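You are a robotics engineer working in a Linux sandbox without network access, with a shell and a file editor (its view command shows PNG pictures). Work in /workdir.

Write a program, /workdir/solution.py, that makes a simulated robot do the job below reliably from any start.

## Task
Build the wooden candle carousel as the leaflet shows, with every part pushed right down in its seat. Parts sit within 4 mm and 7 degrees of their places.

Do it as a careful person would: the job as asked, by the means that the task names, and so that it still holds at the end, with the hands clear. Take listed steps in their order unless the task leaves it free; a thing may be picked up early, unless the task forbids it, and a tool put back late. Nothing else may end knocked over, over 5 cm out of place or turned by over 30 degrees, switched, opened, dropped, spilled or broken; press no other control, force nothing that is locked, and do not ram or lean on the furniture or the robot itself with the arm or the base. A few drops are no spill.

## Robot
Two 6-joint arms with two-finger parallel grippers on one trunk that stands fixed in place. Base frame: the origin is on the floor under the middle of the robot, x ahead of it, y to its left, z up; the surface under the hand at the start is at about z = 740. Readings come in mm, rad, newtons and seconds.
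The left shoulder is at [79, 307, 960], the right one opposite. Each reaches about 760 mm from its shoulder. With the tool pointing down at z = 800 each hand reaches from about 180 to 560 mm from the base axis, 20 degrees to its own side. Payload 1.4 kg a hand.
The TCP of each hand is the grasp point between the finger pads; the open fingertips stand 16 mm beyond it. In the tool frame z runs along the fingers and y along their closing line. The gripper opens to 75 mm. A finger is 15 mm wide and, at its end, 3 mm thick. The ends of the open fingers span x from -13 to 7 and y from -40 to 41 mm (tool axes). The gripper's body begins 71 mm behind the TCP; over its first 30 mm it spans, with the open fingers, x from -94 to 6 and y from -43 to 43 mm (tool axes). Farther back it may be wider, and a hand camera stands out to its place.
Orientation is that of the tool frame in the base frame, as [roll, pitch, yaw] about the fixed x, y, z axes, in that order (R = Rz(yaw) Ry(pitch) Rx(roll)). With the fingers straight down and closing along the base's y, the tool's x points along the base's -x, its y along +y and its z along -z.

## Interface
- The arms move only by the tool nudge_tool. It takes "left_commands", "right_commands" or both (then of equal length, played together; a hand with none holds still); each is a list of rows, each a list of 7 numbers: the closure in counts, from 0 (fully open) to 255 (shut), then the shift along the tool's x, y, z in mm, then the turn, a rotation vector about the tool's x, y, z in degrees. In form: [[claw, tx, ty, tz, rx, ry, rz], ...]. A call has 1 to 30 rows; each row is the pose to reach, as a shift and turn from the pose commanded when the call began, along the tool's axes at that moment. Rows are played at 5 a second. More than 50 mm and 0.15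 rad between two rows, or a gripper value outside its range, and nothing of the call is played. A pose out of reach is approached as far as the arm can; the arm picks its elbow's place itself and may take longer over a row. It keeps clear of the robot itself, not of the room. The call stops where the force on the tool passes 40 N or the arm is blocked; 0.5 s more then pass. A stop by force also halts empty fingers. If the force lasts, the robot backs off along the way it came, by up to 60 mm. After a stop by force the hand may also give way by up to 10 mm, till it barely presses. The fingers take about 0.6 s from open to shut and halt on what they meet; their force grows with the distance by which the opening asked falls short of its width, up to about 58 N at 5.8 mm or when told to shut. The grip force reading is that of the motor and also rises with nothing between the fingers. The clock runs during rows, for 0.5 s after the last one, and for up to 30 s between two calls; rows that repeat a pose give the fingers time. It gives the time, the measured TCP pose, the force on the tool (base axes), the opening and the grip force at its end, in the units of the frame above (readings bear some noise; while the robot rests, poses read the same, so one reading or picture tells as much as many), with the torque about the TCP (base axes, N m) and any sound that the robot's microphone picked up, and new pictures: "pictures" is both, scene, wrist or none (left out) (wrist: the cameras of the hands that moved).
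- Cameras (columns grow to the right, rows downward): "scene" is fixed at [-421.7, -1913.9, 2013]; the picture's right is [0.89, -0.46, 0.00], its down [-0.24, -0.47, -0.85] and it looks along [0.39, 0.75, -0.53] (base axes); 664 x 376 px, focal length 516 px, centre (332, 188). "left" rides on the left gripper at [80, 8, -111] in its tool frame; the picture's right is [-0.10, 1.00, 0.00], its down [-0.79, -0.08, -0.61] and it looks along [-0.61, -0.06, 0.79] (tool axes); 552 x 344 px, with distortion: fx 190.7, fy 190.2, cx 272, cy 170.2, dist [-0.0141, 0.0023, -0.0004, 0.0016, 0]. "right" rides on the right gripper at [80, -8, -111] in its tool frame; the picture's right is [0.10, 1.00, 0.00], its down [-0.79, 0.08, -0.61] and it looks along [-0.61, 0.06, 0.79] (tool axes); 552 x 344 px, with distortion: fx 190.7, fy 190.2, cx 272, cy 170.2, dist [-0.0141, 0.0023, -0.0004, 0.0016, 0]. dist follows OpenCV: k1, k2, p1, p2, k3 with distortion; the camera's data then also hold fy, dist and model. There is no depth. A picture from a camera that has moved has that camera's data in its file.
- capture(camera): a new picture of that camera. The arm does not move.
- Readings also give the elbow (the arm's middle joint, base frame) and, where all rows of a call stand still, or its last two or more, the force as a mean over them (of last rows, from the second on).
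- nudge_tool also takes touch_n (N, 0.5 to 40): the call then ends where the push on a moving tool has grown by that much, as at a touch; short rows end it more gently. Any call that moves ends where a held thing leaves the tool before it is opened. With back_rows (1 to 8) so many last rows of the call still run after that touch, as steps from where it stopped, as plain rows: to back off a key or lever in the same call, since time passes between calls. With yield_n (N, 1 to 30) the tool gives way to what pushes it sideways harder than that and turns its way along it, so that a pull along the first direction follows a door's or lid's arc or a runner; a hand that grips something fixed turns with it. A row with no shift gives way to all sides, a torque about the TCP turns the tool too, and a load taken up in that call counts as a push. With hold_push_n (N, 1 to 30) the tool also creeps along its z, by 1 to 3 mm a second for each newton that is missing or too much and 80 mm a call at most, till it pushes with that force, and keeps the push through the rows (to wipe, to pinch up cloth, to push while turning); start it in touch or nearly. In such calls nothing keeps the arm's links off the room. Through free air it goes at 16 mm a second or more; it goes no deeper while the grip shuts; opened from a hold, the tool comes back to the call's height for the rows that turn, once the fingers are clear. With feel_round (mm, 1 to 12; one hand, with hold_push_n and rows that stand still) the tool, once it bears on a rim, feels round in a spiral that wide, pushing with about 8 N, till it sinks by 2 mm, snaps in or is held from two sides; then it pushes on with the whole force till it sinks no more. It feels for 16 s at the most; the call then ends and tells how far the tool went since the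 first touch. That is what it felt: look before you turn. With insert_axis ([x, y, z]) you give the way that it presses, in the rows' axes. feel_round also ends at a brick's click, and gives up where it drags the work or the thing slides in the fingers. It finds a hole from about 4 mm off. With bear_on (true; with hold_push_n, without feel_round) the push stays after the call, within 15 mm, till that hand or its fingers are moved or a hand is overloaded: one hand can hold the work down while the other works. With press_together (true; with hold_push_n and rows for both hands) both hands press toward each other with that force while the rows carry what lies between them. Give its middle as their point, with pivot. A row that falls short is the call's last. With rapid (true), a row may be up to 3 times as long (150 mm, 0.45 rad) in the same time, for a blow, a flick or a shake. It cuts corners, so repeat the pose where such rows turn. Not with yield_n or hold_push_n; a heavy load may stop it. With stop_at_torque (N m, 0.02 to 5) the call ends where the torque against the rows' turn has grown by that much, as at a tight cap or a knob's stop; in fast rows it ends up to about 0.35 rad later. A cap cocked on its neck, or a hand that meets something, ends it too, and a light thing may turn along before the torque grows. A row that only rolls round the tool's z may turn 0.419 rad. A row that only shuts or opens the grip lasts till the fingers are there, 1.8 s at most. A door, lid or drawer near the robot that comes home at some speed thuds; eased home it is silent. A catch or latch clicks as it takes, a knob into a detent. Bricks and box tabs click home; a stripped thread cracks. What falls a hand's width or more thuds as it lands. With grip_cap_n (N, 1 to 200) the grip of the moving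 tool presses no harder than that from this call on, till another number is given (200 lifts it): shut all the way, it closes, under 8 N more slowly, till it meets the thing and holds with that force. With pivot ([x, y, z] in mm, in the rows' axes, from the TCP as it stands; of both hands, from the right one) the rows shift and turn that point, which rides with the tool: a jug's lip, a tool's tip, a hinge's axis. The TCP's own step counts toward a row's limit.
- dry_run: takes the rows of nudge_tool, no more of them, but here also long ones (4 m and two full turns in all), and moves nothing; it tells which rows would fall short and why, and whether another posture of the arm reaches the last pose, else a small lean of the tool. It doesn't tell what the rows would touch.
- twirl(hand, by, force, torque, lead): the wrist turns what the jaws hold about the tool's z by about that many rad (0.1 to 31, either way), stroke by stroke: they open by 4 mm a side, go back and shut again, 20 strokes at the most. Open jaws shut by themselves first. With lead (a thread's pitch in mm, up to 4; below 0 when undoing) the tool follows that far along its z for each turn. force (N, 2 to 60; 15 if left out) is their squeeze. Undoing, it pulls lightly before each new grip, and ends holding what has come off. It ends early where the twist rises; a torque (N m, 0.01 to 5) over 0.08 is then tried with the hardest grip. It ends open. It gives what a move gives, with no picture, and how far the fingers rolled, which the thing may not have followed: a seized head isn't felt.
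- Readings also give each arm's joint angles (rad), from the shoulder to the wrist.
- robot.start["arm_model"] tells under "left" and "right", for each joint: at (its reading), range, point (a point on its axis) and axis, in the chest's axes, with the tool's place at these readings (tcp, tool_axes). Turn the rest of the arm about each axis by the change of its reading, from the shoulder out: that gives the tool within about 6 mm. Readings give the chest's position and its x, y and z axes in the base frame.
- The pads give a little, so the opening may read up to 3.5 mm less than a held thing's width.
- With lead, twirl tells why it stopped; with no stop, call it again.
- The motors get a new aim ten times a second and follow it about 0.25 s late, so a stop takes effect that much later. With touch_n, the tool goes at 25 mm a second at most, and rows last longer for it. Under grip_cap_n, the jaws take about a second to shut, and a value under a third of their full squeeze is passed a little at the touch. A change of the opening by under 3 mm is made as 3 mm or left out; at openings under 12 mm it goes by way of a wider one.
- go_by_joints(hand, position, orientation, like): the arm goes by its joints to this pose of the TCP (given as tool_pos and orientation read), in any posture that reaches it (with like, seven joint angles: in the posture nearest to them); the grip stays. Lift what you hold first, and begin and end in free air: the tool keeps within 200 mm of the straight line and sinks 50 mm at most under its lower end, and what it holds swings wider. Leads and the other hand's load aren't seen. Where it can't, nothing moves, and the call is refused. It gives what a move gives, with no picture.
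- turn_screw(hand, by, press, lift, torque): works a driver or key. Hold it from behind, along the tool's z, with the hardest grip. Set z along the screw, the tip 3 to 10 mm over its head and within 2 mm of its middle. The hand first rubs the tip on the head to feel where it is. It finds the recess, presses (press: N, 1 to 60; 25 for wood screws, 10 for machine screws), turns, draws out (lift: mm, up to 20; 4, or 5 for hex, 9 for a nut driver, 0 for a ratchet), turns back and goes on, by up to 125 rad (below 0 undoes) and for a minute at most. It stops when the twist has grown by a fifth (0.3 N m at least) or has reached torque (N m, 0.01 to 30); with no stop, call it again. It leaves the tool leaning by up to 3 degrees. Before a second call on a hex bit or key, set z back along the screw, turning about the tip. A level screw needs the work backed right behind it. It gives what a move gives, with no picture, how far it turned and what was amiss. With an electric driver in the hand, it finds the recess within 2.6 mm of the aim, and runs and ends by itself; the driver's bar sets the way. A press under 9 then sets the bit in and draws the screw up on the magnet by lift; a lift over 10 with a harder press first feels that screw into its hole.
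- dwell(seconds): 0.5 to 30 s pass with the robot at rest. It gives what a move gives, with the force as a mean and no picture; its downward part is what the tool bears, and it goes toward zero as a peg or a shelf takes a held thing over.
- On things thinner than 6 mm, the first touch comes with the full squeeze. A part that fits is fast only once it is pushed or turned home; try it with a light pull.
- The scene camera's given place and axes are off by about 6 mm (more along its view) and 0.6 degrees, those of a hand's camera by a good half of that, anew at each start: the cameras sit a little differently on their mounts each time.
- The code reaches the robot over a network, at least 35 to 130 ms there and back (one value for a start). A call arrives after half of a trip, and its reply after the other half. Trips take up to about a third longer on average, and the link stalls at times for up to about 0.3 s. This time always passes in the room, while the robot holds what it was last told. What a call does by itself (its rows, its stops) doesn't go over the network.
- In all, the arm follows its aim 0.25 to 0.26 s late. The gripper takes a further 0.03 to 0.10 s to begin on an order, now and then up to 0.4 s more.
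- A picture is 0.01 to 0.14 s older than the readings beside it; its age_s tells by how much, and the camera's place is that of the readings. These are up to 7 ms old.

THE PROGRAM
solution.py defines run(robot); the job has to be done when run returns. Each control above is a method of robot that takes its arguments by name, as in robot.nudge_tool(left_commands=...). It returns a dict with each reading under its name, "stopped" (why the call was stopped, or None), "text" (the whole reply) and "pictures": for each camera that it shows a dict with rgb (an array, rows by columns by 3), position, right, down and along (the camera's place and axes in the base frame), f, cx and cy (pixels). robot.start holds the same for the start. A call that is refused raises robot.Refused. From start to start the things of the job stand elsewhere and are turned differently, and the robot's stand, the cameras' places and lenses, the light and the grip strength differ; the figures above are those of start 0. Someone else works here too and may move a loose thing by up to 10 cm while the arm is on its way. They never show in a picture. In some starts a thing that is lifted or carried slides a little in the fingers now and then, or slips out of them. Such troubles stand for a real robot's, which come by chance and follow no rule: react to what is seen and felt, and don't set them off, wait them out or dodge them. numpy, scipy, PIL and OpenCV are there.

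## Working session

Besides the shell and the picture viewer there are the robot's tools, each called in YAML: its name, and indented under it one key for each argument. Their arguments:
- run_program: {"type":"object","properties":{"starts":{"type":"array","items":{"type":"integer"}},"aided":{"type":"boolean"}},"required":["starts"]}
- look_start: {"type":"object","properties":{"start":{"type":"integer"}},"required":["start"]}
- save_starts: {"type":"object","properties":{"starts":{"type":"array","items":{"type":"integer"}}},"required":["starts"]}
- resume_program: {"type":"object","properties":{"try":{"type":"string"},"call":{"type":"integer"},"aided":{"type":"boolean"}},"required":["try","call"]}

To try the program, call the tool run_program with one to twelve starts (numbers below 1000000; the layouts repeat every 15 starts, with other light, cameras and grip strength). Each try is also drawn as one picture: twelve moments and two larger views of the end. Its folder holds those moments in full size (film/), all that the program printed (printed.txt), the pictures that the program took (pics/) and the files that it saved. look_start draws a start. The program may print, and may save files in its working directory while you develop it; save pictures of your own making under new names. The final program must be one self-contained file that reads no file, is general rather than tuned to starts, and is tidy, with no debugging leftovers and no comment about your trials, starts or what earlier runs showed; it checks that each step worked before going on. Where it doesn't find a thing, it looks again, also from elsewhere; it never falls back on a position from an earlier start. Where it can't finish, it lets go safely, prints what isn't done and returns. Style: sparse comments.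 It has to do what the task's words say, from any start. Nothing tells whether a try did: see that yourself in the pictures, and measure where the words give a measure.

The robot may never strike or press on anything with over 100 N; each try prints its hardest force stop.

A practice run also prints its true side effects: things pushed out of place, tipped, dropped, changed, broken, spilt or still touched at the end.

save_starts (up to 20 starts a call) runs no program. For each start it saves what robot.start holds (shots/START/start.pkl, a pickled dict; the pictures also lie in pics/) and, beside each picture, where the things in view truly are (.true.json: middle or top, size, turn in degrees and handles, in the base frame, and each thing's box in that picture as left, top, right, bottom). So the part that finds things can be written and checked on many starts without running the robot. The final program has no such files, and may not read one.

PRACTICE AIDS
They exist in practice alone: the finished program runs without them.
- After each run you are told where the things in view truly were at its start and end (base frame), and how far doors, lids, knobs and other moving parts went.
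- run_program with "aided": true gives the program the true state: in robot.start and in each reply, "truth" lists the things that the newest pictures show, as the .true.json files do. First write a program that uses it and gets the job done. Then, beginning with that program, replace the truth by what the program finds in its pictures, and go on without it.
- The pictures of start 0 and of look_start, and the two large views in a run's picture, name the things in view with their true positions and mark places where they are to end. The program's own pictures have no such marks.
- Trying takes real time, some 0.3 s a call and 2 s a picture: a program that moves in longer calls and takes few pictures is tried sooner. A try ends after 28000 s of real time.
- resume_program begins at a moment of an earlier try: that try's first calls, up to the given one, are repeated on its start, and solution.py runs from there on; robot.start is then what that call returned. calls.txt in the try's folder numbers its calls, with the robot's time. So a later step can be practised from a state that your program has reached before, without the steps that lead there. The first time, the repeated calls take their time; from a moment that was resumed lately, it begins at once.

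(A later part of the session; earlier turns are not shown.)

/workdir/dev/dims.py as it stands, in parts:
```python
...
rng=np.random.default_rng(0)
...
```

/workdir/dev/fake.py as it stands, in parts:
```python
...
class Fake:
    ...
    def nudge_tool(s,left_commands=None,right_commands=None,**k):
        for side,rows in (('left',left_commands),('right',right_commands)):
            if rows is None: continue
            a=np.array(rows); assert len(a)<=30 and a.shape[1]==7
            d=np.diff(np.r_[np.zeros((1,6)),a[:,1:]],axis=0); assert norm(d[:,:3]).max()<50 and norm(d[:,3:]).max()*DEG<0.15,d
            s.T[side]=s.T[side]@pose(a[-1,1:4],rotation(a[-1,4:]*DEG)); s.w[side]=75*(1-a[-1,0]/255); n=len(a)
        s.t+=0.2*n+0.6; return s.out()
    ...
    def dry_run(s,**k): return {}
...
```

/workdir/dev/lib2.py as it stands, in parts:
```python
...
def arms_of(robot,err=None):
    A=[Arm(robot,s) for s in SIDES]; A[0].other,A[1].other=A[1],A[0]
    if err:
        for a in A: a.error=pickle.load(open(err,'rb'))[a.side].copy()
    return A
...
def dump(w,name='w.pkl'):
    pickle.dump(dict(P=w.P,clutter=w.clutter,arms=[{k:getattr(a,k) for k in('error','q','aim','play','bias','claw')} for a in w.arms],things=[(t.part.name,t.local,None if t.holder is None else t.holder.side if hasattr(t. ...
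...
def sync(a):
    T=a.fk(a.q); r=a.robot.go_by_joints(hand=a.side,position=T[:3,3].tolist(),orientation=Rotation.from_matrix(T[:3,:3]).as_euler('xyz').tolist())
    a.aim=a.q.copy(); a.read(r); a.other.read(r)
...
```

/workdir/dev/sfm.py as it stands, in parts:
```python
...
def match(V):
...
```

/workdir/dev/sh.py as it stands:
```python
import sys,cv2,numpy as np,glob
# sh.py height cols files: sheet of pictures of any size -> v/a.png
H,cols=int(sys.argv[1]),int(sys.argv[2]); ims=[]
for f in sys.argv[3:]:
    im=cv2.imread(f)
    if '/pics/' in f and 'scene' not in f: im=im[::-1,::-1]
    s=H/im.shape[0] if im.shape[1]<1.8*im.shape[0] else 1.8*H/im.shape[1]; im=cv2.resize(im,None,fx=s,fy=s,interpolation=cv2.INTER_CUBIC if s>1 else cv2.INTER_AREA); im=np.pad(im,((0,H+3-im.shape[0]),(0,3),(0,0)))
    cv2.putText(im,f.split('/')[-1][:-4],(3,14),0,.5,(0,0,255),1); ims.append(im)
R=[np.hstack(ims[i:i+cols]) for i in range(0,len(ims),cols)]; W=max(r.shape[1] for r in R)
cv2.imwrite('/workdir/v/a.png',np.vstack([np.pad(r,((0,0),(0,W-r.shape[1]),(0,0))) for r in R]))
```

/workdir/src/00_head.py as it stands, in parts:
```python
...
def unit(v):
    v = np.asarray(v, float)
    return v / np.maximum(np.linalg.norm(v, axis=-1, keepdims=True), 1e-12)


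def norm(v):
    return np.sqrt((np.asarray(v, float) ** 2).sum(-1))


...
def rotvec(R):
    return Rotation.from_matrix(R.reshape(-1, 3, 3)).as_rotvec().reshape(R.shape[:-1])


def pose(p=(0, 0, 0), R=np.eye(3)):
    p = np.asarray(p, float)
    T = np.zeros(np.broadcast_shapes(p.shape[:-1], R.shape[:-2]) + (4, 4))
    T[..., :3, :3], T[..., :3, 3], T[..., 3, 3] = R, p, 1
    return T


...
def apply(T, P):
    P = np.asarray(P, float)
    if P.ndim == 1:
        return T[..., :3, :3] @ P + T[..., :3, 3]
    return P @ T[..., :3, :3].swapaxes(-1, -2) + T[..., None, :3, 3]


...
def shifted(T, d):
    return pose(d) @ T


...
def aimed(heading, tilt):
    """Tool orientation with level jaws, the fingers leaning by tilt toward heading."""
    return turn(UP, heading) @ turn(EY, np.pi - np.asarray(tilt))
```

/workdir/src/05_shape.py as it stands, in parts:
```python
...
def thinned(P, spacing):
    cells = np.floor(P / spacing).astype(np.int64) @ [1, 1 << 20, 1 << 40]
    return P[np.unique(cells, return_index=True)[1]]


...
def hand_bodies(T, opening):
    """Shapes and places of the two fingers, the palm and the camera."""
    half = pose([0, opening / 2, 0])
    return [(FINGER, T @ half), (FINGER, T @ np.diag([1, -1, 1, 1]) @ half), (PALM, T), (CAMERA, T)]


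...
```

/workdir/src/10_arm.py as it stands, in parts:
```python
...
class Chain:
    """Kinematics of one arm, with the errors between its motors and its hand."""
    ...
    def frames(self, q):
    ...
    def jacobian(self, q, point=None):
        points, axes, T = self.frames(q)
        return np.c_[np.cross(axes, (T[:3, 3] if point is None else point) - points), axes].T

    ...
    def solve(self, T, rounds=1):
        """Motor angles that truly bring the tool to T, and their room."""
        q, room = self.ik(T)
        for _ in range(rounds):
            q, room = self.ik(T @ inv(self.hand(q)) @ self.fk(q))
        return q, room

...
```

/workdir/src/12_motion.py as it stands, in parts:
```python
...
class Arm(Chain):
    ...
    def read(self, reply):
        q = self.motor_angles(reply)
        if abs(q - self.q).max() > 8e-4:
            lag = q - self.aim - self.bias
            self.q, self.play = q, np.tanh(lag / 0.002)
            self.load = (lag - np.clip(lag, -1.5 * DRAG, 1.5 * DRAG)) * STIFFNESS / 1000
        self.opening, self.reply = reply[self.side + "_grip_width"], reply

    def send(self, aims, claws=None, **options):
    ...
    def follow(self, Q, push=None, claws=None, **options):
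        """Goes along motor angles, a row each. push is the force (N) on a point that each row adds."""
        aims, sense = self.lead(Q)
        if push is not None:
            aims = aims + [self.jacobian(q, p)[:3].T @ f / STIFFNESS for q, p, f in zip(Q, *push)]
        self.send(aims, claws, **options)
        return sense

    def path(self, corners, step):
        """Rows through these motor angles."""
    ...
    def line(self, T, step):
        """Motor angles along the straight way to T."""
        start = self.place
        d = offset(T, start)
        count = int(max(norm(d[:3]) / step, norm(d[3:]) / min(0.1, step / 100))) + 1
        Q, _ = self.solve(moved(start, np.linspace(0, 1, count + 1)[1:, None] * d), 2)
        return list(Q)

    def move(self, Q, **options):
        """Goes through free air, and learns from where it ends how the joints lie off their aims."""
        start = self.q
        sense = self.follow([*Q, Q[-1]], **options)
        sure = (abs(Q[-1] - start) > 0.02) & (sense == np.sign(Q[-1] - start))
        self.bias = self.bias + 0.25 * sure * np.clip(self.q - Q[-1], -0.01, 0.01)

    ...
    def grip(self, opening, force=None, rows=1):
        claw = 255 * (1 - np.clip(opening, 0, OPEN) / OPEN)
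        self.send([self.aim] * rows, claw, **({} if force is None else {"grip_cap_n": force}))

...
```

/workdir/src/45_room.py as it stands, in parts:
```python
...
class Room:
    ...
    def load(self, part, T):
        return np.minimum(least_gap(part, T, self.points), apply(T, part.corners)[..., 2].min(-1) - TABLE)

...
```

```bash
cd /workdir && head -22 runs/021_start7/printed.txt; tail -3 runs/021_start7/printed.txt; python3 dev/sh.py 300 5 runs/021_start7/o*.png; cat runs/021_start7/calls.txt | tail -100 | awk '{printf "%s:%s:%s ",$1,$2,substr($4,1,1)}'
```

```text
resume mismatch right [-0.  0. -0.  0. -0. -0.]
PILLAR 78
grasp score 20.8 16.6 [ 0. -0. 78.] tilt 52
pre pill 0.48 d2.5,0.0 rack 0.78 d0.2,0.0
at grasp [-0.   0.   0.3  0.1  0.5  0.3]
width 16.4 38.6
held pill 0.47 d2.9,3.0
in hand [ 0.1 -0.2  0.2  2.3  3.1  0.6]
hover pill 0.45 d0.7,0.7 base 0.72 d0.4,0.3
tilt pill 0.48 d0.2,0.2 base 0.63 d0.1,0.0
   hover 0.3 2s [-2.4  2.6  5.6] lean [ 8.2 -0.4] Fz -1.2 w 16.4
   touch [-1.3  0.5  0.8] lean [8.1 0.3] Fz 3.5 w 16.4
   slid [ 0.7 -3.3 -6.4] lean [8.2 0.9] Fz -0.4 w 16.4
   upright [ 1.4 -6.1 -7.7] lean [-0.   1.4] Fz 7.3 w 16.4
  down [  1.2   0.5 -12.5] lean [-0.3 -0.2] Fz 10.0 w 16.4
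in pill 0.47 d0.4,0.2 base 0.56 d0.1,0.2
  seen [  1.1   1.8 -13. ] lean [ 0.  -0.4] Fz 0.0 w 16.4
seated pill 0.55 d1.2,1.2 base 0.59 d0.2,0.0
SEATED [78.4  2.   6.4] lean [-0.   0.7]
yaw -49.50437390419616
## w0.pkl 422.1
PILLAR 95
in cand 0.74 d0.8,0.2 base 0.54 d0.4,0.1
  seen [-0.1 -1.  -9.7] lean [0.4 1. ] Fz 0.7 w 12.8
SHORT right [ -2.7 -24.9  -1.7 -55.5   9.4  -7. ]
241:381.4:n 242:381.4:c 243:382.7:n 244:383.9:n 245:385.4:n 246:388.3:n 247:392.0:n 248:392.1:c 249:393.8:n 250:394.8:n 251:397.5:n 252:399.3:n 253:399.4:c 254:406.8:n 255:406.8:c 256:408.1:n 257:408.2:c 258:409.2:n 259:410.2:n 260:411.4:n 261:412.9:n 262:414.9:n 263:416.9:n 264:418.2:n 265:418.2:c 266:419.3:n 267:420.5:n 268:422.1:n 269:422.1:c 270:424.1:n 271:430.6:n 272:430.7:c 273:432.3:n 274:433.3:n 275:434.3:n 276:437.0:n 277:438.8:n 278:438.9:c 279:443.2:n 280:443.2:c 281:444.5:n 282:444.6:c 283:445.6:n 284:446.6:n 285:447.6:n 286:448.5:n 287:449.7:n 288:451.3:n 289:453.3:n 290:455.6:n 291:457.2:n 292:457.3:c 293:458.4:n 294:459.5:n 295:461.1:n 296:461.2:c 297:464.6:n 298:468.4:n 299:468.4:c 300:469.9:n 301:472.6:n 302:474.4:n 303:474.5:c 304:479.8:n 305:479.8:c 306:481.1:n 307:481.2:c 308:482.2:n 309:483.4:n 310:485.0:n 311:487.0:n 312:488.9:n 313:490.1:n 314:490.2:c 315:491.2:n 316:492.4:n 317:494.0:n 318:494.1:c 319:496.9:n 320:502.1:n 321:502.2:c 322:503.6:n 323:504.6:n 324:507.4:n 325:509.2:n 326:509.2:c 327:512.8:n 328:512.9:c 329:514.2:n 330:514.2:c 331:515.3:n 332:516.5:n 333:518.1:n 334:520.0:n 335:522.0:n 336:523.4:n 337:523.5:c 338:524.5:n 339:525.7:n 340:527.3:n 
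```

View /workdir/v/a.png

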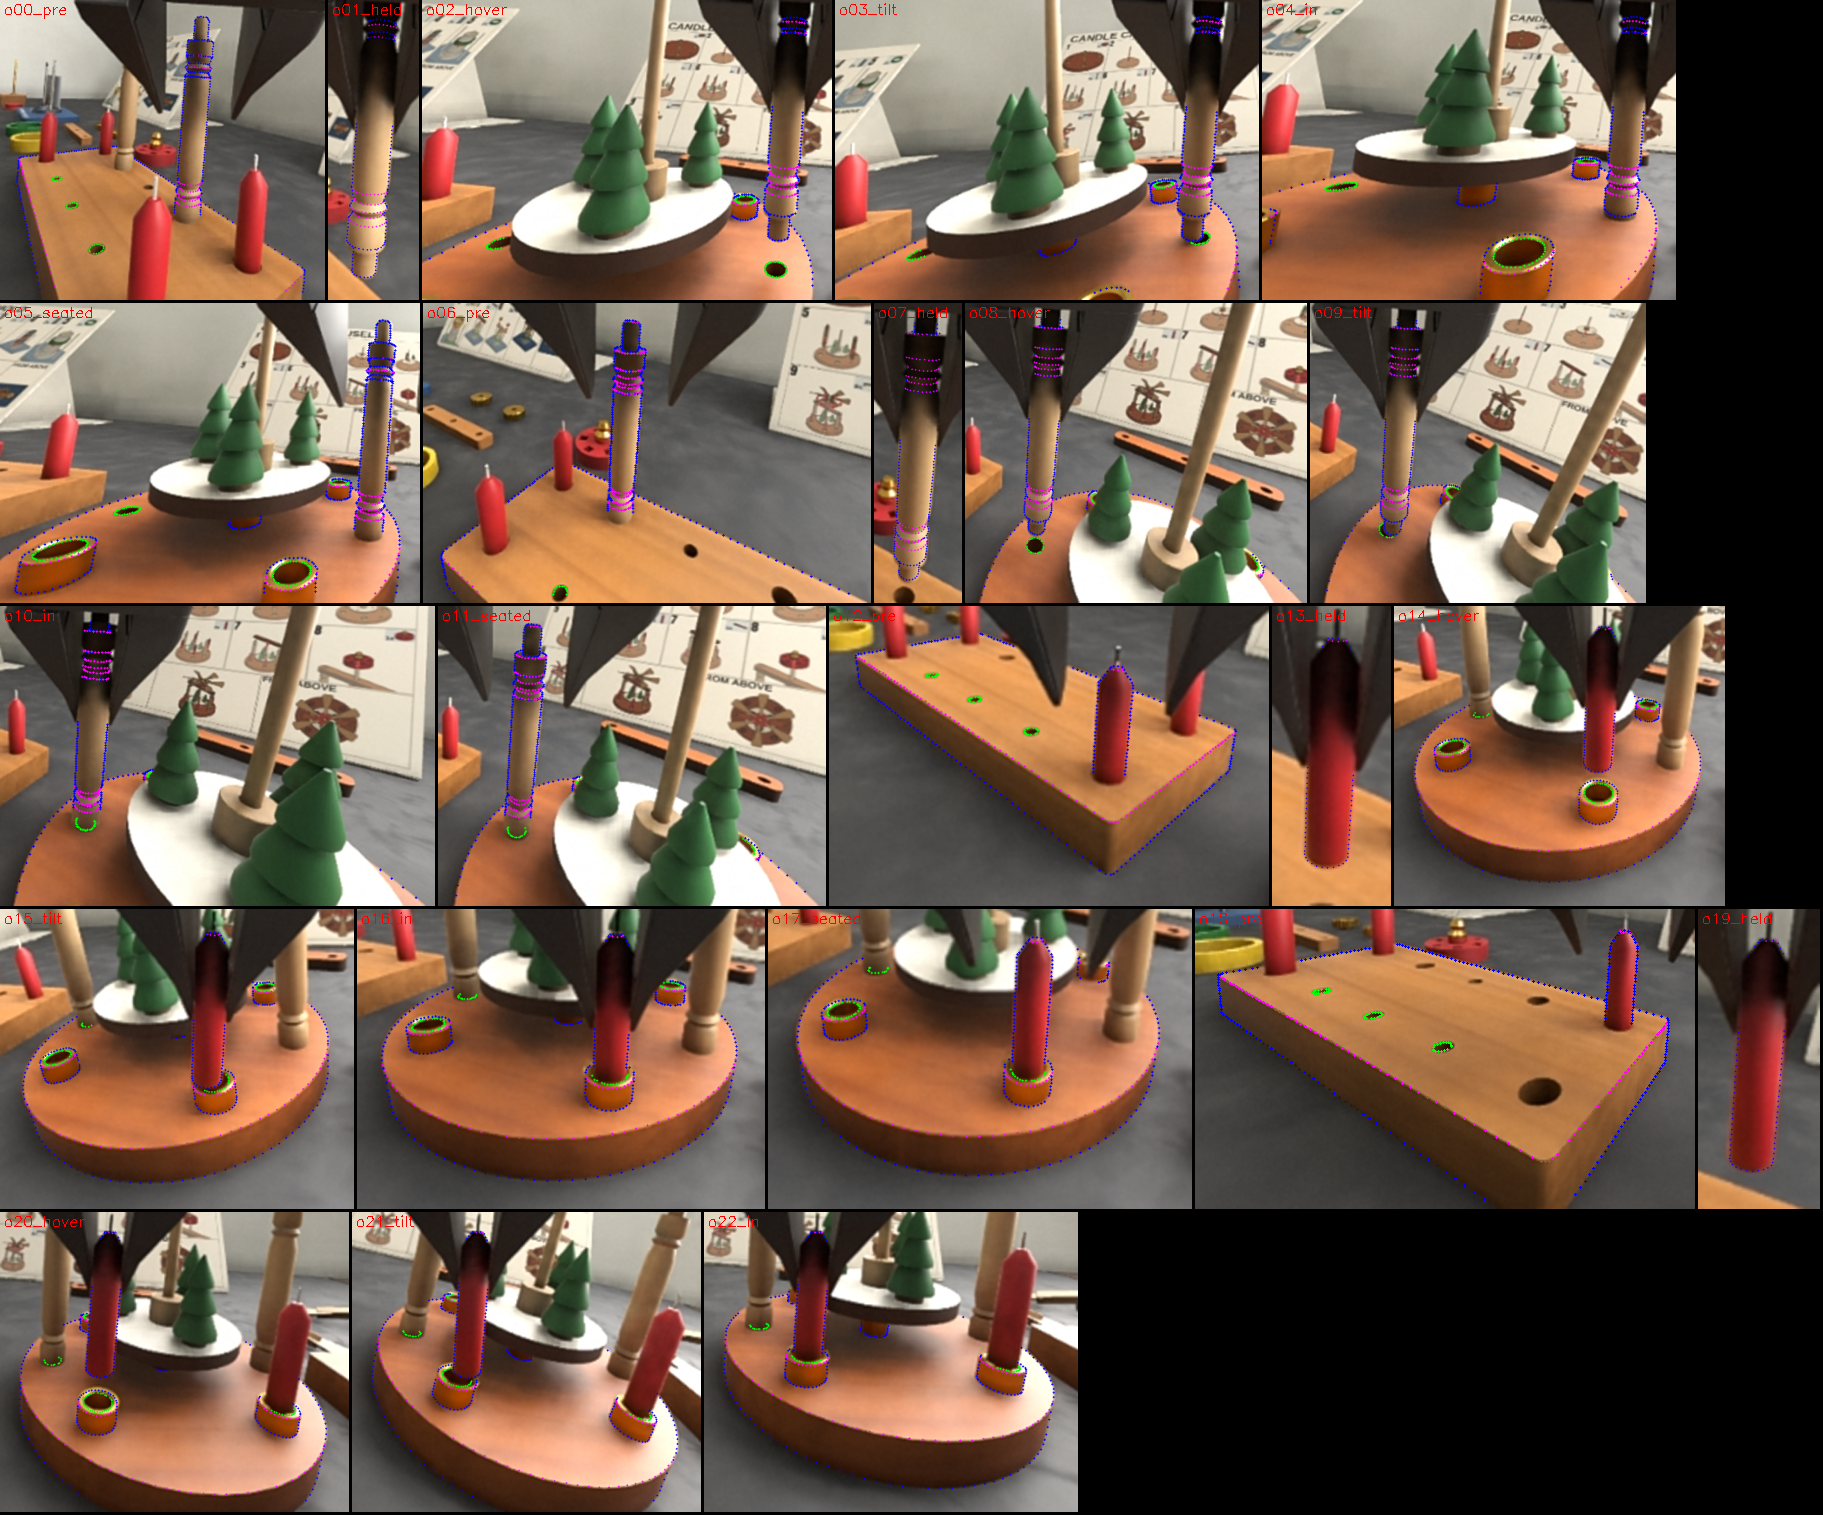

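```bash
cd /workdir && export OMP_NUM_THREADS=1 OPENBLAS_NUM_THREADS=1 && cat > solution.py <<'EOF'
exec(open('/workdir/dev/lib2.py').read())
def run(robot):
    st=pickle.load(open(f'/workdir/shots/7/start.pkl','rb'))
    for k in ('arm_model','chest position'): robot.start[k]=st[k]
    L,R=arms_of(robot)
    print(R.q,R.fk(R.q),R.frames(R.q)[0], R.low,R.high)
    print(robot.dry_run(right_commands=[[0,0,0,-z,0,0,0] for z in range(10,90,10)])['text'])
    print(robot.dry_run(right_commands=[[0,0,0,-40,0,0,0]])['text'])
    r=robot.nudge_tool(right_commands=[[120,0,0,-z,0,0,0] for z in (10,20,30,40,40,40)],pictures='scene'); print(r['text'])
EOF
```

```text
(no output)
```

resume_program:
  try: "021_start7"
  call: 339
  aided: true

```text
start 7: the program ran to its end; ended at 528 s after 3 calls; force stops 0; side effects: none; picture: runs/022_start7/film.png
truly, at the start (base frame, mm): carousel base middle [430.0, -208.0, 758.0], turned -89.0 degrees; spindle middle [458.0, 68.0, 839.0], turned -90.0 degrees; white turntable middle [654.0, 151.0, 753.0], turned 98.0 degrees; green tree middle [354.0, 194.0, 771.0], turned 179.0 degrees; green tree middle [578.0, -67.0, 771.0], turned -8.0 degrees; green tree middle [327.0, 109.0, 771.0], turned -100.0 degrees; turned pillar middle [460.0, 120.0, 825.0], turned -90.0 degrees; turned pillar middle [460.0, 16.0, 825.0], turned -90.0 degrees; crossbar middle [635.0, -221.0, 747.0], turned -100.0 degrees; red hub middle [539.0, 188.0, 759.0], turned 141.0 degrees; vane middle [335.0, -369.0, 747.0], turned 8.0 degrees; vane middle [504.0, -386.0, 747.0], turned -141.0 degrees; vane middle [321.0, -527.0, 747.0], turned 138.0 degrees; vane middle [599.0, -469.0, 747.0], turned 59.0 degrees; vane middle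 [507.0, -656.0, 751.0], turned -16.0 degrees; vane middle [497.0, -554.0, 751.0], turned -81.0 degrees
truly, at the end (base frame, mm): carousel base middle [430.0, -207.0, 758.0], turned -89.0 degrees; spindle middle [431.0, -208.0, 839.0], turned -153.0 degrees; white turntable middle [431.0, -207.0, 797.0], turned -75.0 degrees; green tree middle [456.0, -232.0, 815.0], turned -45.0 degrees; green tree middle [440.0, -174.0, 816.0], turned -132.0 degrees; green tree middle [399.0, -216.0, 816.0], turned -174.0 degrees; turned pillar middle [429.0, -129.0, 821.0], turned -97.0 degrees; turned pillar middle [432.0, -286.0, 821.0], turned -140.0 degrees; crossbar middle [635.0, -221.0, 747.0], turned -100.0 degrees; red hub middle [539.0, 188.0, 759.0], turned 141.0 degrees; vane middle [335.0, -369.0, 747.0], turned 8.0 degrees; vane middle [504.0, -386.0, 747.0], turned -141.0 degrees; vane middle [321.0, -527.0, 747.0], turned 138.0 degrees; vane middle [599.0, -469.0, 747.0], turned 59.0 degrees; vane middle [507.0, -656.0, 751.0], turned -16.0 degrees; vane middle [497.0, -554.0, 751.0], turned -81.0 degrees
[ 0.5  0.2  2.4 -0.2  2.   0.5] [[  -0.7    0.1    0.7  386. ]
 [   0.1    1.    -0.1 -162.9]
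 [  -0.7    0.    -0.7  807.4]
 [   0.     0.     0.     1. ]] [[  60.  -300.2  919. ]
 [  77.2 -290.   959.9]
 [ 133.  -257.2 1215.8]
 [ 270.8 -175.9 1020.7]
 [ 335.5 -137.9  983.4]
 [ 331.3 -157.   934.2]] [-2.6 -1.5  0.  -1.5  0.  -2.1] [3.  2.1 3.1 1.5 3.1 2.1]
every row is in reach
every row is in reach
time: 527.6
left_tool_pos: [301.6, 496.3, 1036.2]
left_orientation: [3.131, 0.328, -2.429]
left_force: [-0.1, 0.0, 0.8]
left_mean force: [0.3, 0.22, -0.29]
left_torque: [0.02, -0.03, 0.02]
left_grip_width: 45.2
left_grasp_force: 0.1
left_joint angles: [-0.675, 0.035, 0.0, 1.56, 1.22, 1.592, 0.035]
left_elbow: [83.2, 317.9, 1223.9]
right_tool_pos: [369.5, -155.8, 844.9]
right_orientation: [3.11, 0.764, 2.992]
right_force: [2.2, 0.3, -1.0]
right_mean force: [3.76, 1.37, -1.86]
right_torque: [0.06, -0.04, 0.06]
right_grip_width: 38.0
right_grasp_force: 0.1
right_joint angles: [0.59, 0.079, 0.0, 2.464, -0.037, 2.03, 0.574]
right_elbow: [94.1, -276.8, 1223.1]
right joints allow a turn about the tool's z of: [1.396, -2.793]
chest position: [-0.0, -0.2, 959.9]
chest axes: [[1.0, 0.0, 0.0], [0.0, 1.0, 0.0], [0.0, 0.0, 1.0]]
```

```bash
cd /workdir && export OMP_NUM_THREADS=1 OPENBLAS_NUM_THREADS=1 && cat > solution.py <<'EOF'
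exec(open('/workdir/dev/lib2.py').read())
def run(robot):
    global STRICT; STRICT=False
    np.set_printoptions(precision=3)
    st=pickle.load(open(f'/workdir/shots/7/start.pkl','rb'))
    for k in ('arm_model','chest position'): robot.start[k]=st[k]
    L,R=arms_of(robot); q0=R.q.copy(); tip=apply(R.place,[0,0,0])-UP*52
    R.claw=120; R.send([R.aim+[0,-.15,0,0,0,0]]); sync(R)
    for F in (5,10,15,20,25):
        aim=q0+R.jacobian(q0,tip)[:3].T@(-UP*F)/STIFFNESS; T=inv(R.fk(R.aim))@R.fk(aim)
        print(F,aim,R.fk(aim)[:3,3],robot.dry_run(right_commands=[[0,*T[:3,3],*(rotvec(T[:3,:3])/DEG)]])['text'])
    # press with shut fingers on the bare table
    T=pose([340,-20,790])@aimed(.6,.3); R.send(R.path([R.q,R.solve(shifted(R.place,UP*40))[0],R.solve(shifted(T,UP*100))[0],R.solve(T)[0]],30)); R.grip(0,20,5)
    def tau(): 
        r=R.reply; J=R.jacobian(R.q); return J.T@np.r_[r.get('right_mean force',r['right_force']),np.array(r['right_torque'])*1e3]/STIFFNESS
    for h,ti in ((.6,.3),(.3,.6)):
      T=pose([340,-60,790])@aimed(h,ti); R.move(R.line(T,15))
      for F in (8,14,20,26):
        D=shifted(T,-UP*37); R.move(R.line(shifted(D,UP*6),12)); q=R.solve(D,2)[0]; p=apply(D,[0,0,16])
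        R.follow([q]*4,push=([p]*4,[-UP*F*k for k in (.5,1,1,1)])); print(F,'pressed',((R.q-R.aim)*1e3).round(),(tau()*1e3).round(),R.reply['right_force'],(R.fk(R.aim)-R.fk(R.q))[:3,3].round())
        R.follow([q,*R.line(T,15),R.solve(T,2)[0]]); print('    free',((R.q-R.aim)*1e3).round(),(tau()*1e3).round()); sync(R)
EOF
```

```text
(no output)
```

resume_program:
  try: "021_start7"
  call: 339
  aided: true

```text
start 7: the program crashed; ended at 539 s after 12 calls; force stops 1, the hardest at 40 N; side effects: none; picture: runs/023_start7/film.png
truly, at the start (base frame, mm): carousel base middle [430.0, -208.0, 758.0], turned -89.0 degrees; spindle middle [458.0, 68.0, 839.0], turned -90.0 degrees; white turntable middle [654.0, 151.0, 753.0], turned 98.0 degrees; green tree middle [354.0, 194.0, 771.0], turned 179.0 degrees; green tree middle [578.0, -67.0, 771.0], turned -8.0 degrees; green tree middle [327.0, 109.0, 771.0], turned -100.0 degrees; turned pillar middle [460.0, 120.0, 825.0], turned -90.0 degrees; turned pillar middle [460.0, 16.0, 825.0], turned -90.0 degrees; crossbar middle [635.0, -221.0, 747.0], turned -100.0 degrees; red hub middle [539.0, 188.0, 759.0], turned 141.0 degrees; vane middle [335.0, -369.0, 747.0], turned 8.0 degrees; vane middle [504.0, -386.0, 747.0], turned -141.0 degrees; vane middle [321.0, -527.0, 747.0], turned 138.0 degrees; vane middle [599.0, -469.0, 747.0], turned 59.0 degrees; vane middle [507.0, -656.0, 751.0], turned -16.0 degrees; vane middle [497.0, -554.0, 751.0], turned -81.0 degrees
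truly, at the end (base frame, mm): carousel base middle [430.0, -207.0, 758.0], turned -89.0 degrees; spindle middle [431.0, -208.0, 839.0], turned -153.0 degrees; white turntable middle [431.0, -207.0, 797.0], turned -75.0 degrees; green tree middle [456.0, -232.0, 815.0], turned -45.0 degrees; green tree middle [440.0, -174.0, 816.0], turned -132.0 degrees; green tree middle [399.0, -216.0, 816.0], turned -174.0 degrees; turned pillar middle [429.0, -129.0, 821.0], turned -97.0 degrees; turned pillar middle [432.0, -286.0, 821.0], turned -140.0 degrees; crossbar middle [635.0, -221.0, 747.0], turned -100.0 degrees; red hub middle [539.0, 188.0, 759.0], turned 141.0 degrees; vane middle [504.0, -386.0, 747.0], turned -141.0 degrees; vane middle [599.0, -469.0, 747.0], turned 59.0 degrees; vane middle [507.0, -656.0, 751.0], turned -16.0 degrees; vane middle [497.0, -554.0, 751.0], turned -81.0 degrees; red candle middle [460.0, 172.0, 778.0], turned -90.0 degrees; red candle middle [371.0, -159.0, 794.0], turned -119.0 degrees
5 [ 0.532  0.268  2.464 -0.123  1.97   0.532] [ 366.414 -170.851  790.947] every row is in reach
10 [ 0.532  0.289  2.48  -0.072  1.951  0.533] [ 345.892 -179.344  776.4  ] every row is in reach
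15 [ 0.532  0.309  2.497 -0.02   1.932  0.533] [ 324.58  -188.284  763.824] every row is in reach
20 [0.532 0.33  2.513 0.032 1.913 0.533] [ 302.633 -197.584  753.29 ] right hand would fall short: row 1 (row 1: the arm would meet the robot's body; short by 6.0 mm and 0.017 rad; no clear posture reaches the last pose from here; it does with the tool turned by [-0.244, 0.0, -0.105] rad about the base axes)
25 [0.532 0.35  2.53  0.083 1.894 0.533] [ 280.207 -207.15   744.851] right hand would fall short: row 1 (row 1: the arm would meet the robot's body; short by 40.0 mm and 0.14 rad; no clear posture reaches the last pose from here; it does with the tool turned by [-0.157, 0.175, -0.087] rad about the base axes)
REPLY 538.5 ['stops so far: 1, the hardest at 40 N', 'stopped in row 3 (right hand): the force on the tool passed its limit at 40 N (the readings are from after the stop); the commanded pose is now the measured one'] {'stopped': 'stopped in row 3 (right hand): the force on the tool passed its limit at 40 N (the readings are from after the stop); the commanded pose is now the measured one', 'stops so far': '1, the hardest at 40 N', 'stopped in row 3 (right hand)': 'the force on the tool passed its limit at 40 N (the readings are from after the stop); the commanded pose is now the measured one'}
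arm gaps 360.4226698066982
Traceback (most recent call last):
  File "solution.py", line 20, in run
    R.follow([q]*4,push=([p]*4,[-UP*F*k for k in (.5,1,1,1)])); print(F,'pressed',((R.q-R.aim)*1e3).round(),(tau()*1e3).round(),R.reply['right_force'],(R.fk(R.aim)-R.fk(R.q))[:3,3].round())
    ~~~~~~~~^^^^^^^^^^^^^^^^^^^^^^^^^^^^^^^^^^^^^^^^^^^^^^^^^^
  File "/workdir/src/12_motion.py", line 62, in follow
    self.send(aims, claws, **options)
    ~~~~~~~~~^^^^^^^^^^^^^^^^^^^^^^^^
  File "/workdir/src/12_motion.py", line 46, in send
    raise Stopped(reply["stopped"])
<run_path>.Stopped: stopped in row 3 (right hand): the force on the tool passed its limit at 40 N (the readings are from after the stop); the commanded pose is now the measured one
```

```bash
cd /workdir && ls runs/023_start7/film | tail -20; cat runs/023_start7/calls.txt | tail -13; python3 dev/sh.py 420 2 $(ls runs/023_start7/film/* | tail -4)
```

```text
00_525s.png
01_525s.png
02_525s.png
03_525s.png
04_525s.png
05_525s.png
06_539s.png
07_539s.png
08_539s.png
09_539s.png
10_539s.png
11_539s.png
339 525.7 s nudge_tool
340 526.7 s nudge_tool
341 527.5 s go_by_joints
342 527.5 s dry_run
343 527.6 s dry_run
344 527.7 s dry_run
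345 527.7 s dry_run
346 527.8 s dry_run
347 531.6 s nudge_tool
348 534.8 s nudge_tool
349 536.1 s nudge_tool
350 537.5 s nudge_tool
351 538.5 s nudge_tool
```

View /workdir/v/a.png

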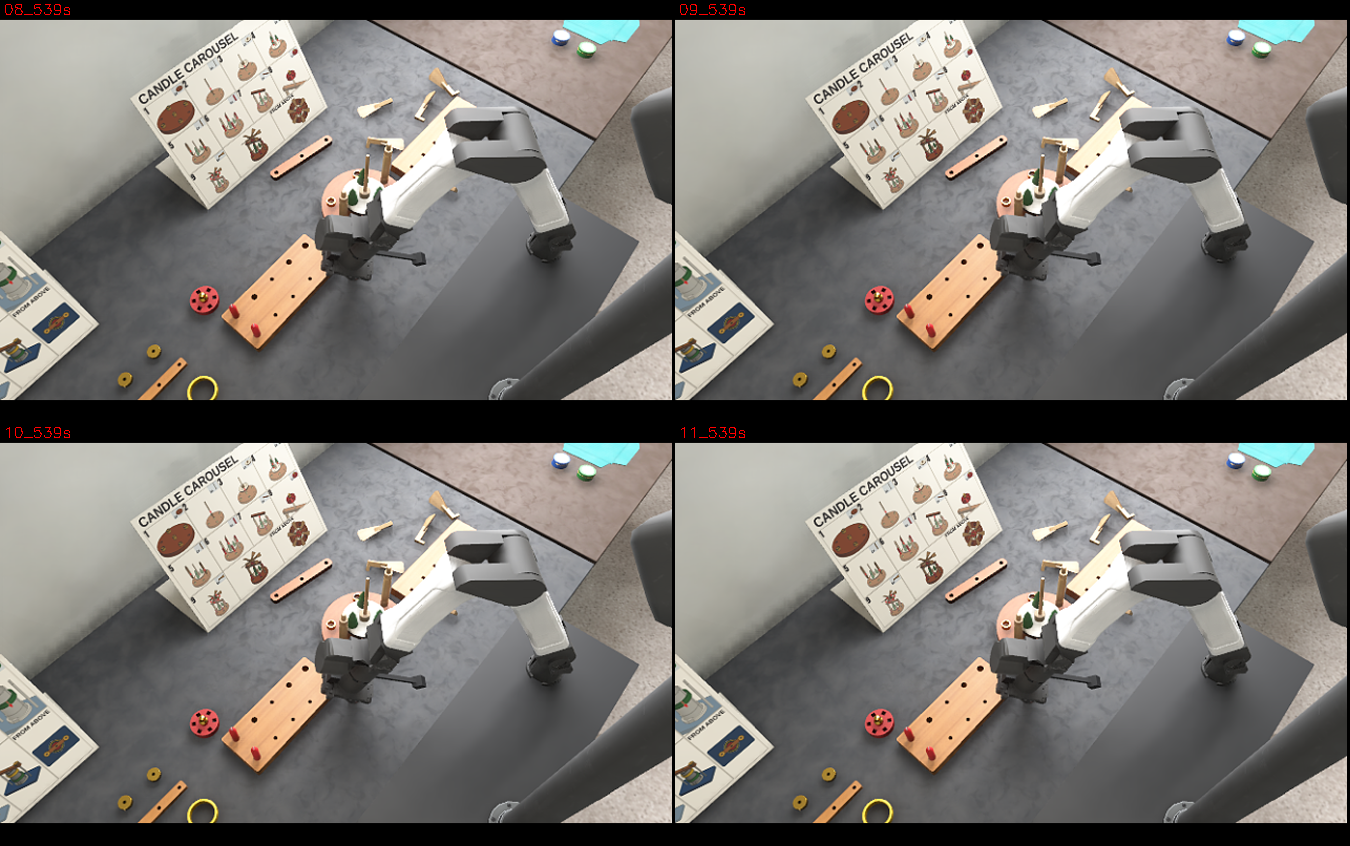

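```bash
cd /workdir && export OMP_NUM_THREADS=1 OPENBLAS_NUM_THREADS=1 && cat > solution.py <<'EOF'
exec(open('/workdir/dev/lib2.py').read())
def run(robot):
    L,R=arms_of(robot); out=[]
    L.move(L.path([L.q,L.solve(pose([300,500,1030])@aimed(.7,.3))[0]],35))
    while len(out)<330:
        qa=R.ik(pose([rng.uniform(380,480),rng.uniform(-650,150),rng.uniform(770,1000)])@aimed(rng.uniform(-1.6,1.6),rng.uniform(-.2,1.2)))
        Ta=R.fk(qa[0]); Tb=shifted(Ta,[-rng.uniform(150,330),rng.uniform(-60,60),rng.uniform(-60,30)]); qb=R.ik(Tb)
        if qa[1]<.1 or qb[1]<.03: continue
        T=inv(R.fk(R.aim))@np.array([R.fk((R.aim+qa[0])/2),Ta,Tb]); rows=np.c_[[0]*3,T[:,:3,3],rotvec(T[:,:3,:3])/DEG].tolist()
        try: txt=robot.dry_run(right_commands=rows)['text']
        except robot.Refused as e: txt='refused '+str(e)
        out.append((Ta,Tb,txt))
    pickle.dump((robot.start,out,L.q),open('dry.pkl','wb'))
EOF
```

```text
(no output)
```

run_program:
  starts: [7]
  aided: true

```text
start 7: the program ran to its end; ended at 24 s after 331 calls; force stops 0; side effects: none; picture: runs/024_start7/film.png
truly, at the start (base frame, mm): carousel base middle [430.0, -208.0, 758.0], turned -89.0 degrees; spindle middle [458.0, 68.0, 839.0], turned -90.0 degrees; white turntable middle [654.0, 151.0, 753.0], turned 98.0 degrees; green tree middle [354.0, 194.0, 771.0], turned 179.0 degrees; green tree middle [578.0, -67.0, 771.0], turned -8.0 degrees; green tree middle [327.0, 109.0, 771.0], turned -100.0 degrees; turned pillar middle [460.0, 120.0, 825.0], turned -90.0 degrees; turned pillar middle [460.0, 16.0, 825.0], turned -90.0 degrees; crossbar middle [635.0, -221.0, 747.0], turned -100.0 degrees; red hub middle [539.0, 188.0, 759.0], turned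 141.0 degrees; vane middle [335.0, -369.0, 747.0], turned 8.0 degrees; vane middle [504.0, -386.0, 747.0], turned -141.0 degrees; vane middle [321.0, -527.0, 747.0], turned 138.0 degrees; vane middle [599.0, -469.0, 747.0], turned 59.0 degrees; vane middle [507.0, -656.0, 751.0], turned -16.0 degrees; vane middle [497.0, -554.0, 751.0], turned -81.0 degrees
truly, at the end (base frame, mm): carousel base middle [430.0, -208.0, 758.0], turned -89.0 degrees; spindle middle [458.0, 68.0, 839.0], turned -90.0 degrees; white turntable middle [654.0, 151.0, 753.0], turned 98.0 degrees; green tree middle [354.0, 194.0, 771.0], turned 179.0 degrees; green tree middle [578.0, -67.0, 771.0], turned -8.0 degrees; green tree middle [327.0, 109.0, 771.0], turned -100.0 degrees; turned pillar middle [460.0, 120.0, 825.0], turned -90.0 degrees; turned pillar middle [460.0, 16.0, 825.0], turned -90.0 degrees; crossbar middle [635.0, -221.0, 747.0], turned -100.0 degrees; red hub middle [539.0, 188.0, 759.0], turned 141.0 degrees; vane middle [335.0, -369.0, 747.0], turned 8.0 degrees; vane middle [504.0, -386.0, 747.0], turned -141.0 degrees; vane middle [321.0, -527.0, 747.0], turned 138.0 degrees; vane middle [599.0, -469.0, 747.0], turned 59.0 degrees; vane middle [507.0, -656.0, 751.0], turned -16.0 degrees; vane middle [497.0, -554.0, 751.0], turned -81.0 degrees
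```

```bash
cd /workdir && export OMP_NUM_THREADS=1 OPENBLAS_NUM_THREADS=1 && cat > dev/an7.py <<'EOF'
exec(open('/workdir/dev/lib2.py').read())
import re,collections
st,out,Lq=pickle.load(open(glob.glob('runs/024*/dry.pkl')[0],'rb')); R=Chain(st,'right')
print(collections.Counter(re.sub(r'[-\d.]+','#',t)[:90] for _,_,t in out).most_common(8))
rows=[]
for Ta,Tb,t in out:
    m=re.match(r"right hand would fall short: row 3 \(row 3: the arm would meet the robot's body; short by ([\d.]+) mm and ([\d.]+)",t)
    if m and float(m[2])<.02:
        T=shifted(Tb,unit(Ta[:3,3]-Tb[:3,3])*float(m[1])); q=R.ik(T)[0]; P,ax,_=R.frames(q)
        cam=apply(T,CAMERA.corners[:8]); pa=apply(T,PALM.corners); 
        rows.append((T,q)); 
        if len(rows)<45: print(T[:3,3].round(),'cam',cam[cam[:,0].argmin()].round(),'palm',pa[pa[:,0].argmin()].round(),'j4',P[3].round(),'j5',P[4].round(),'q',q[1:5].round(1))
print(len(rows)); pickle.dump(rows,open('v/bound.pkl','wb'))
EOF
python3 dev/an7.py
```

```text
[('every row is in reach', 215), ("right hand would fall short: row # (row #: the arm would meet the robot's body; short by #", 115)]
[ 213. -416.  904.] cam [  83. -367.  986.] palm [ 160. -435.  988.] j4 [ 180. -393. 1145.] j5 [ 229. -431. 1089.] q [-0.4  2.5  0.8  1.5]
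[ 181. -227.  915.] cam [  78. -325.  993.] palm [ 122. -233.  998.] j4 [ 145. -256. 1155.] j5 [ 201. -227. 1099.] q [-0.7  2.5  1.   1.4]
[ 214. -209.  833.] cam [ 177. -286.  970.] palm [ 172. -199.  895.] j4 [ 233. -137. 1064.] j5 [ 255. -117.  986.] q [0.1 2.4 0.8 1.7]
[237.  42. 763.] cam [146. -67. 841.] palm [179.  29. 846.] j4 [ 213.   -1. 1003.] j5 [243.  56. 949.] q [0.6 2.  0.2 1.6]
[ 210. -457.  883.] cam [ 106. -342.  927.] palm [ 137. -398. 1070.] j4 [ 147. -380. 1106.] j5 [ 201. -430. 1067.] q [-0.6  2.7  0.4  1.7]
[186. -98. 789.] cam [ 97. -88. 924.] palm [ 171. -138.  852.] j4 [ 247. -117. 1024.] j5 [272. -92. 948.] q [0.3 2.4 0.5 1.5]
[188. -19. 815.] cam [ 76. -26. 931.] palm [164.  19. 906.] j4 [ 216.  -15. 1058.] j5 [237.  23. 986.] q [0.4 2.  0.7 1.6]
[252. -23. 871.] cam [ 148. -146.  841.] palm [ 132. -156.  983.] j4 [ 137. -196. 1000.] j5 [ 186. -129. 1009.] q [-0.   2.9 -1.   1.5]
[ 209. -316.  846.] cam [ 124. -318.  983.] palm [ 201. -358.  908.] j4 [ 285. -333. 1077.] j5 [ 313. -337.  998.] q [0.  2.4 0.9 1.6]
[323.  29. 864.] cam [160.  24. 873.] palm [165.  39. 996.] j4 [ 201.   13. 1064.] j5 [ 229.   73. 1012.] q [0.4 1.9 0.4 2.5]
[ 220. -140. 1001.] cam [  83. -225.  975.] palm [  67. -232. 1111.] j4 [  74. -282. 1136.] j5 [ 124. -215. 1142.] q [-1.1  2.7  0.4  1.8]
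[ 181. -182.  870.] cam [  31. -132.  901.] palm [  71. -142. 1039.] j4 [ 119. -144. 1100.] j5 [ 130. -113. 1022.] q [-0.3  2.6  1.   2.3]
[ 220. -165.  826.] cam [ 84. -94. 877.] palm [ 135. -127. 1011.] j4 [ 178. -134. 1065.] j5 [ 201. -103.  990.] q [-0.   2.5  0.7  2.1]
[ 231. -128.  792.] cam [ 184. -264.  865.] palm [ 181. -163.  874.] j4 [ 208. -170. 1032.] j5 [ 255. -130.  975.] q [0.  2.6 0.1 1.3]
[ 220. -445.  911.] cam [  87. -350.  912.] palm [  88. -359. 1049.] j4 [  87. -324. 1077.] j5 [ 150. -379. 1071.] q [-1.1  2.9  0.3  1.6]
[ 263. -314.  900.] cam [ 101. -322.  910.] palm [ 106. -307. 1032.] j4 [  94. -302. 1075.] j5 [ 177. -306. 1065.] q [-1.1  2.9  0.4  1.6]
[ 205. -311.  842.] cam [ 104. -235.  942.] palm [ 156. -321.  931.] j4 [ 199. -315. 1087.] j5 [ 249. -321. 1020.] q [-0.4  2.7  0.7  1.7]
[ 271. -230.  782.] cam [ 162. -134.  852.] palm [ 209. -223.  863.] j4 [ 244. -210. 1025.] j5 [ 287. -190.  956.] q [0.1 2.6 0.3 2. ]
[ 255. -207.  958.] cam [ 117. -294.  947.] palm [ 111. -291. 1084.] j4 [  97. -295. 1116.] j5 [ 180. -285. 1109.] q [-1.1  2.8  0.5  1.1]
[ 194. -128.  799.] cam [  87. -110.  919.] palm [ 169. -164.  891.] j4 [ 227. -142. 1041.] j5 [ 257. -114.  968.] q [0.1 2.5 0.5 1.6]
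[ 290. -302.  939.] cam [ 129. -306.  949.] palm [ 150. -293. 1090.] j4 [ 144. -295. 1135.] j5 [ 225. -290. 1113.] q [-0.8  2.6  0.5  1.7]
[ 206. -483.  801.] cam [  72. -502.  890.] palm [ 161. -490. 1002.] j4 [ 195. -479. 1047.] j5 [ 223. -516.  977.] q [0.1 2.5 0.5 1.3]
[ 302. -141.  785.] cam [ 141. -148.  756.] palm [ 118. -130.  876.] j4 [ 136. -174.  938.] j5 [ 178. -105.  917.] q [ 0.5  2.9 -1.1  2.6]
[ 179. -170.  844.] cam [  93. -180.  981.] palm [ 175. -212.  906.] j4 [ 250. -174. 1076.] j5 [ 277. -157.  999.] q [0.  2.4 0.8 1.5]
[279.  56. 728.] cam [130.  -6. 750.] palm [146.  -0. 876.] j4 [173. -42. 921.] j5 [205.  32. 895.] q [ 0.7  2.3 -0.7  2. ]
[ 194. -410.  874.] cam [ 100. -345.  988.] palm [ 153. -429.  965.] j4 [ 209. -425. 1117.] j5 [ 244. -455. 1047.] q [-0.2  2.4  0.8  1.6]
[284.  12. 799.] cam [151. -63. 850.] palm [201. -28. 984.] j4 [ 223.  -51. 1027.] j5 [262.   9. 984.] q [0.4 2.2 0.  1.7]
[178.  -5. 860.] cam [ 22.   5. 899.] palm [  69.   11. 1034.] j4 [ 115.   10. 1094.] j5 [ 122.   47. 1019.] q [0.3 2.  0.9 2.2]
[ 235. -334.  798.] cam [ 166. -200.  853.] palm [ 178. -299.  874.] j4 [ 209. -291. 1036.] j5 [ 259. -288.  969.] q [-0.2  2.8  0.4  2.1]
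[ 112. -420.  903.] cam [  -5. -441. 1011.] palm [  93. -463.  993.] j4 [ 130. -416. 1147.] j5 [ 153. -454. 1076.] q [-0.5  2.5  1.1  1.5]
[296.  21. 829.] cam [153. -52. 801.] palm [135. -58. 937.] j4 [ 153. -118.  963.] j5 [191. -43. 968.] q [ 0.4  2.7 -1.1  2. ]
[ 208. -342.  861.] cam [ 184. -238.  982.] palm [ 165. -334.  953.] j4 [ 208. -380. 1103.] j5 [ 244. -400. 1029.] q [-0.3  2.6  0.9  1.6]
[324.   8. 848.] cam [162.  19. 838.] palm [152.   3. 960.] j4 [ 179.  -45. 1022.] j5 [212.  26. 992.] q [ 0.4  2.3 -0.2  2.4]
[262.  27. 859.] cam [148. -89. 846.] palm [140. -89. 983.] j4 [ 154. -132. 1010.] j5 [ 195.  -58. 1010.] q [ 0.1  2.7 -0.8  1.7]
[ 251. -330.  910.] cam [ 113. -265.  964.] palm [ 168. -298. 1097.] j4 [ 177. -303. 1141.] j5 [ 246. -304. 1093.] q [-0.6  2.6  0.7  1.8]
[220. -90. 824.] cam [ 139. -192.  918.] palm [168. -95. 911.] j4 [ 209. -103. 1067.] j5 [ 243.  -58. 1005.] q [0.1 2.4 0.4 1.5]
[ 213. -127.  845.] cam [ 165. -249.  939.] palm [ 165. -147.  932.] j4 [ 202. -139. 1089.] j5 [ 238.  -98. 1026.] q [-0.1  2.4  0.5  1.4]
[ 207. -317.  866.] cam [ 178. -202.  975.] palm [ 163. -301.  956.] j4 [ 205. -338. 1110.] j5 [ 246. -348. 1038.] q [-0.4  2.6  0.9  1.7]
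[ 220. -496.  744.] cam [ 157. -417.  870.] palm [ 179. -510.  806.] j4 [ 242. -541.  983.] j5 [ 264. -571.  908.] q [0.5 2.2 0.4 1.6]
[ 212. -371.  758.] cam [ 151. -319.  898.] palm [ 179. -399.  820.] j4 [ 263. -439.  987.] j5 [ 285. -454.  908.] q [0.4 2.5 0.5 1.5]
[ 220. -243.  782.] cam [ 132. -170.  896.] palm [ 177. -259.  873.] j4 [ 235. -266. 1025.] j5 [ 276. -258.  953.] q [0.  2.7 0.4 1.7]
[ 199. -256.  845.] cam [ 120. -211.  978.] palm [ 169. -287.  907.] j4 [ 248. -297. 1080.] j5 [ 282. -297. 1003.] q [-0.2  2.6  0.8  1.5]
[299.  73. 856.] cam [138.  67. 863.] palm [ 156.   81. 1004.] j4 [ 197.   64. 1071.] j5 [ 218.  118. 1011.] q [0.6 1.7 0.6 2.4]
[ 221. -410.  827.] cam [ 144. -293.  906.] palm [ 166. -392.  911.] j4 [ 194. -381. 1069.] j5 [ 245. -413. 1010.] q [-0.3  2.7  0.4  1.8]
115
```

```bash
cd /workdir && export OMP_NUM_THREADS=1 OPENBLAS_NUM_THREADS=1 && cat > dev/an8.py <<'EOF'
exec(open('/workdir/dev/lib2.py').read())
from scipy.optimize import least_squares
st,out,Lq=pickle.load(open(glob.glob('runs/024*/dry.pkl')[0],'rb')); R=Chain(st,'right'); rows=pickle.load(open('v/bound.pkl','rb'))
H=np.concatenate([apply(T,thinned(s.surface,10)) for s,T in hand_bodies(np.eye(4),75)]+[CAMERA.corners,PALM.corners[:8]])
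def gap(p,T,both=False):
    P=apply(T,H); d=np.stack([P[...,0]-p[0],abs(P[...,1])-p[1],P[...,2]-p[2]],-1); a=norm(np.maximum(d,0))+np.minimum(d.max(-1),0)
    b=np.hypot(norm(P[...,:2]-[60,-300]),np.maximum(P[...,2]-p[4],0))-p[3]
    return (a.min(-1),b.min(-1)) if both else np.minimum(a,b).min(-1)
T=np.array([r[0] for r in rows]); s=least_squares(lambda p:gap(p,T),[160,420,890,50,980],loss='soft_l1',f_scale=3); print(s.x); print(np.sort(gap(s.x,T)).round())
F=np.array([Tb for _,Tb,t in out if t.startswith('every')]); print(np.sort(gap(s.x,F))[:12])
for t,g in zip(rows,gap(s.x,T)):
    if abs(g)>12: print(round(g),t[0][:3,3].round(),apply(t[0],CAMERA.corners[:8].mean(0)).round(),t[1].round(1))
EOF
python3 dev/an8.py
```

```text
[161.9 438.  871.1  58.7 970.2]
[-39. -32. -31. -30. -27. -23. -23. -21. -17. -17. -16. -16. -16. -15. -15. -14. -14. -14. -11. -11. -10. -10.  -9.  -9.  -8.  -8.  -8.  -7.  -7.  -6.  -6.  -5.  -4.  -4.  -3.  -2.  -2.  -2.  -2.
  -2.  -2.  -2.  -2.  -1.  -1.  -1.  -1.  -1.  -1.  -0.  -0.  -0.  -0.  -0.  -0.  -0.   0.   0.   0.   0.   0.   0.   0.   1.   1.   1.   1.   1.   1.   1.   2.   2.   2.   2.   2.   2.   2.   3.
   3.   3.   3.   3.   3.   3.   3.   3.   4.   4.   4.   4.   4.   4.   4.   5.   5.   5.   5.   5.   5.   5.   5.   5.   6.   6.   7.   7.   8.   9.   9.  10.  12.  13.  13.  15.  49.]
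[-24.3 -14.8 -12.6  -9.6  -9.4  -7.5  -7.   -5.7  -5.3  -4.6  -4.1  -4. ]
-23 [ 181. -227.  915.] [ 105. -325.  997.] [ 0.5 -0.7  2.5  1.   1.4 -0.4]
-16 [237.  42. 763.] [173. -64. 845.] [1.1 0.6 2.  0.2 1.6 0.1]
-14 [252. -23. 871.] [ 175. -145.  837.] [ 0.9 -0.   2.9 -1.   1.5 -0. ]
-16 [ 263. -314.  900.] [ 116. -301.  902.] [-0.  -1.1  2.9  0.4  1.6  0. ]
-21 [ 302. -141.  785.] [ 158. -127.  752.] [ 1.   0.5  2.9 -1.1  2.6  0.7]
-32 [279.  56. 728.] [152. -19. 741.] [ 1.2  0.7  2.3 -0.7  2.   0.4]
13 [ 112. -420.  903.] [  12. -420. 1011.] [-1.  -0.5  2.5  1.1  1.5 -1. ]
-14 [262.  27. 859.] [174. -90. 841.] [ 1.1  0.1  2.7 -0.8  1.7  0.1]
-17 [ 197. -270.  788.] [ 117. -275.  912.] [0.2 0.  2.7 0.5 1.6 0.1]
-30 [286.  55. 774.] [154. -12. 768.] [ 1.2  0.6  2.4 -0.7  2.2  0.4]
-31 [294. -92. 766.] [149. -62. 755.] [ 1.1  0.5  2.5 -0.3  2.6  1.1]
-14 [ 235. -405.  858.] [ 127. -309.  886.] [-0.4 -0.8  2.9  0.2  1.8  0.2]
-39 [286.  47. 752.] [142.  14. 753.] [ 1.2  0.7  2.2 -0.4  2.3  0.7]
-17 [253.  90. 778.] [171. -24. 826.] [ 1.1  0.6  2.1 -0.1  1.7  0.2]
-16 [ 130. -458.  857.] [ 125. -312.  881.] [-0.8 -1.   3.   0.5  2.1  0.6]
-23 [ 301. -173.  764.] [ 156. -143.  772.] [ 0.8  0.3  2.8 -0.6  2.3  0.8]
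-15 [ 242. -315.  817.] [ 121. -302.  899.] [-0.1 -0.3  2.8  0.3  1.6  0. ]
15 [ 251. -220.  870.] [ 106. -210.  897.] [ 0.7 -0.7  2.8  0.3  2.1  0.6]
49 [145. -61. 945.] [  1. -91. 934.] [ 1.7 -0.2  2.3  0.9  2.6  1.5]
-15 [257. -49. 811.] [ 173. -166.  846.] [ 0.9  0.1  2.7 -0.3  1.5 -0. ]
13 [ 173. -202.  898.] [ 153. -123. 1021.] [ 0.4 -0.5  2.5  1.1  1.5  1.7]
-27 [297. 135. 766.] [153. 103. 772.] [ 1.3  0.8  1.8 -0.   2.3  0.8]
```

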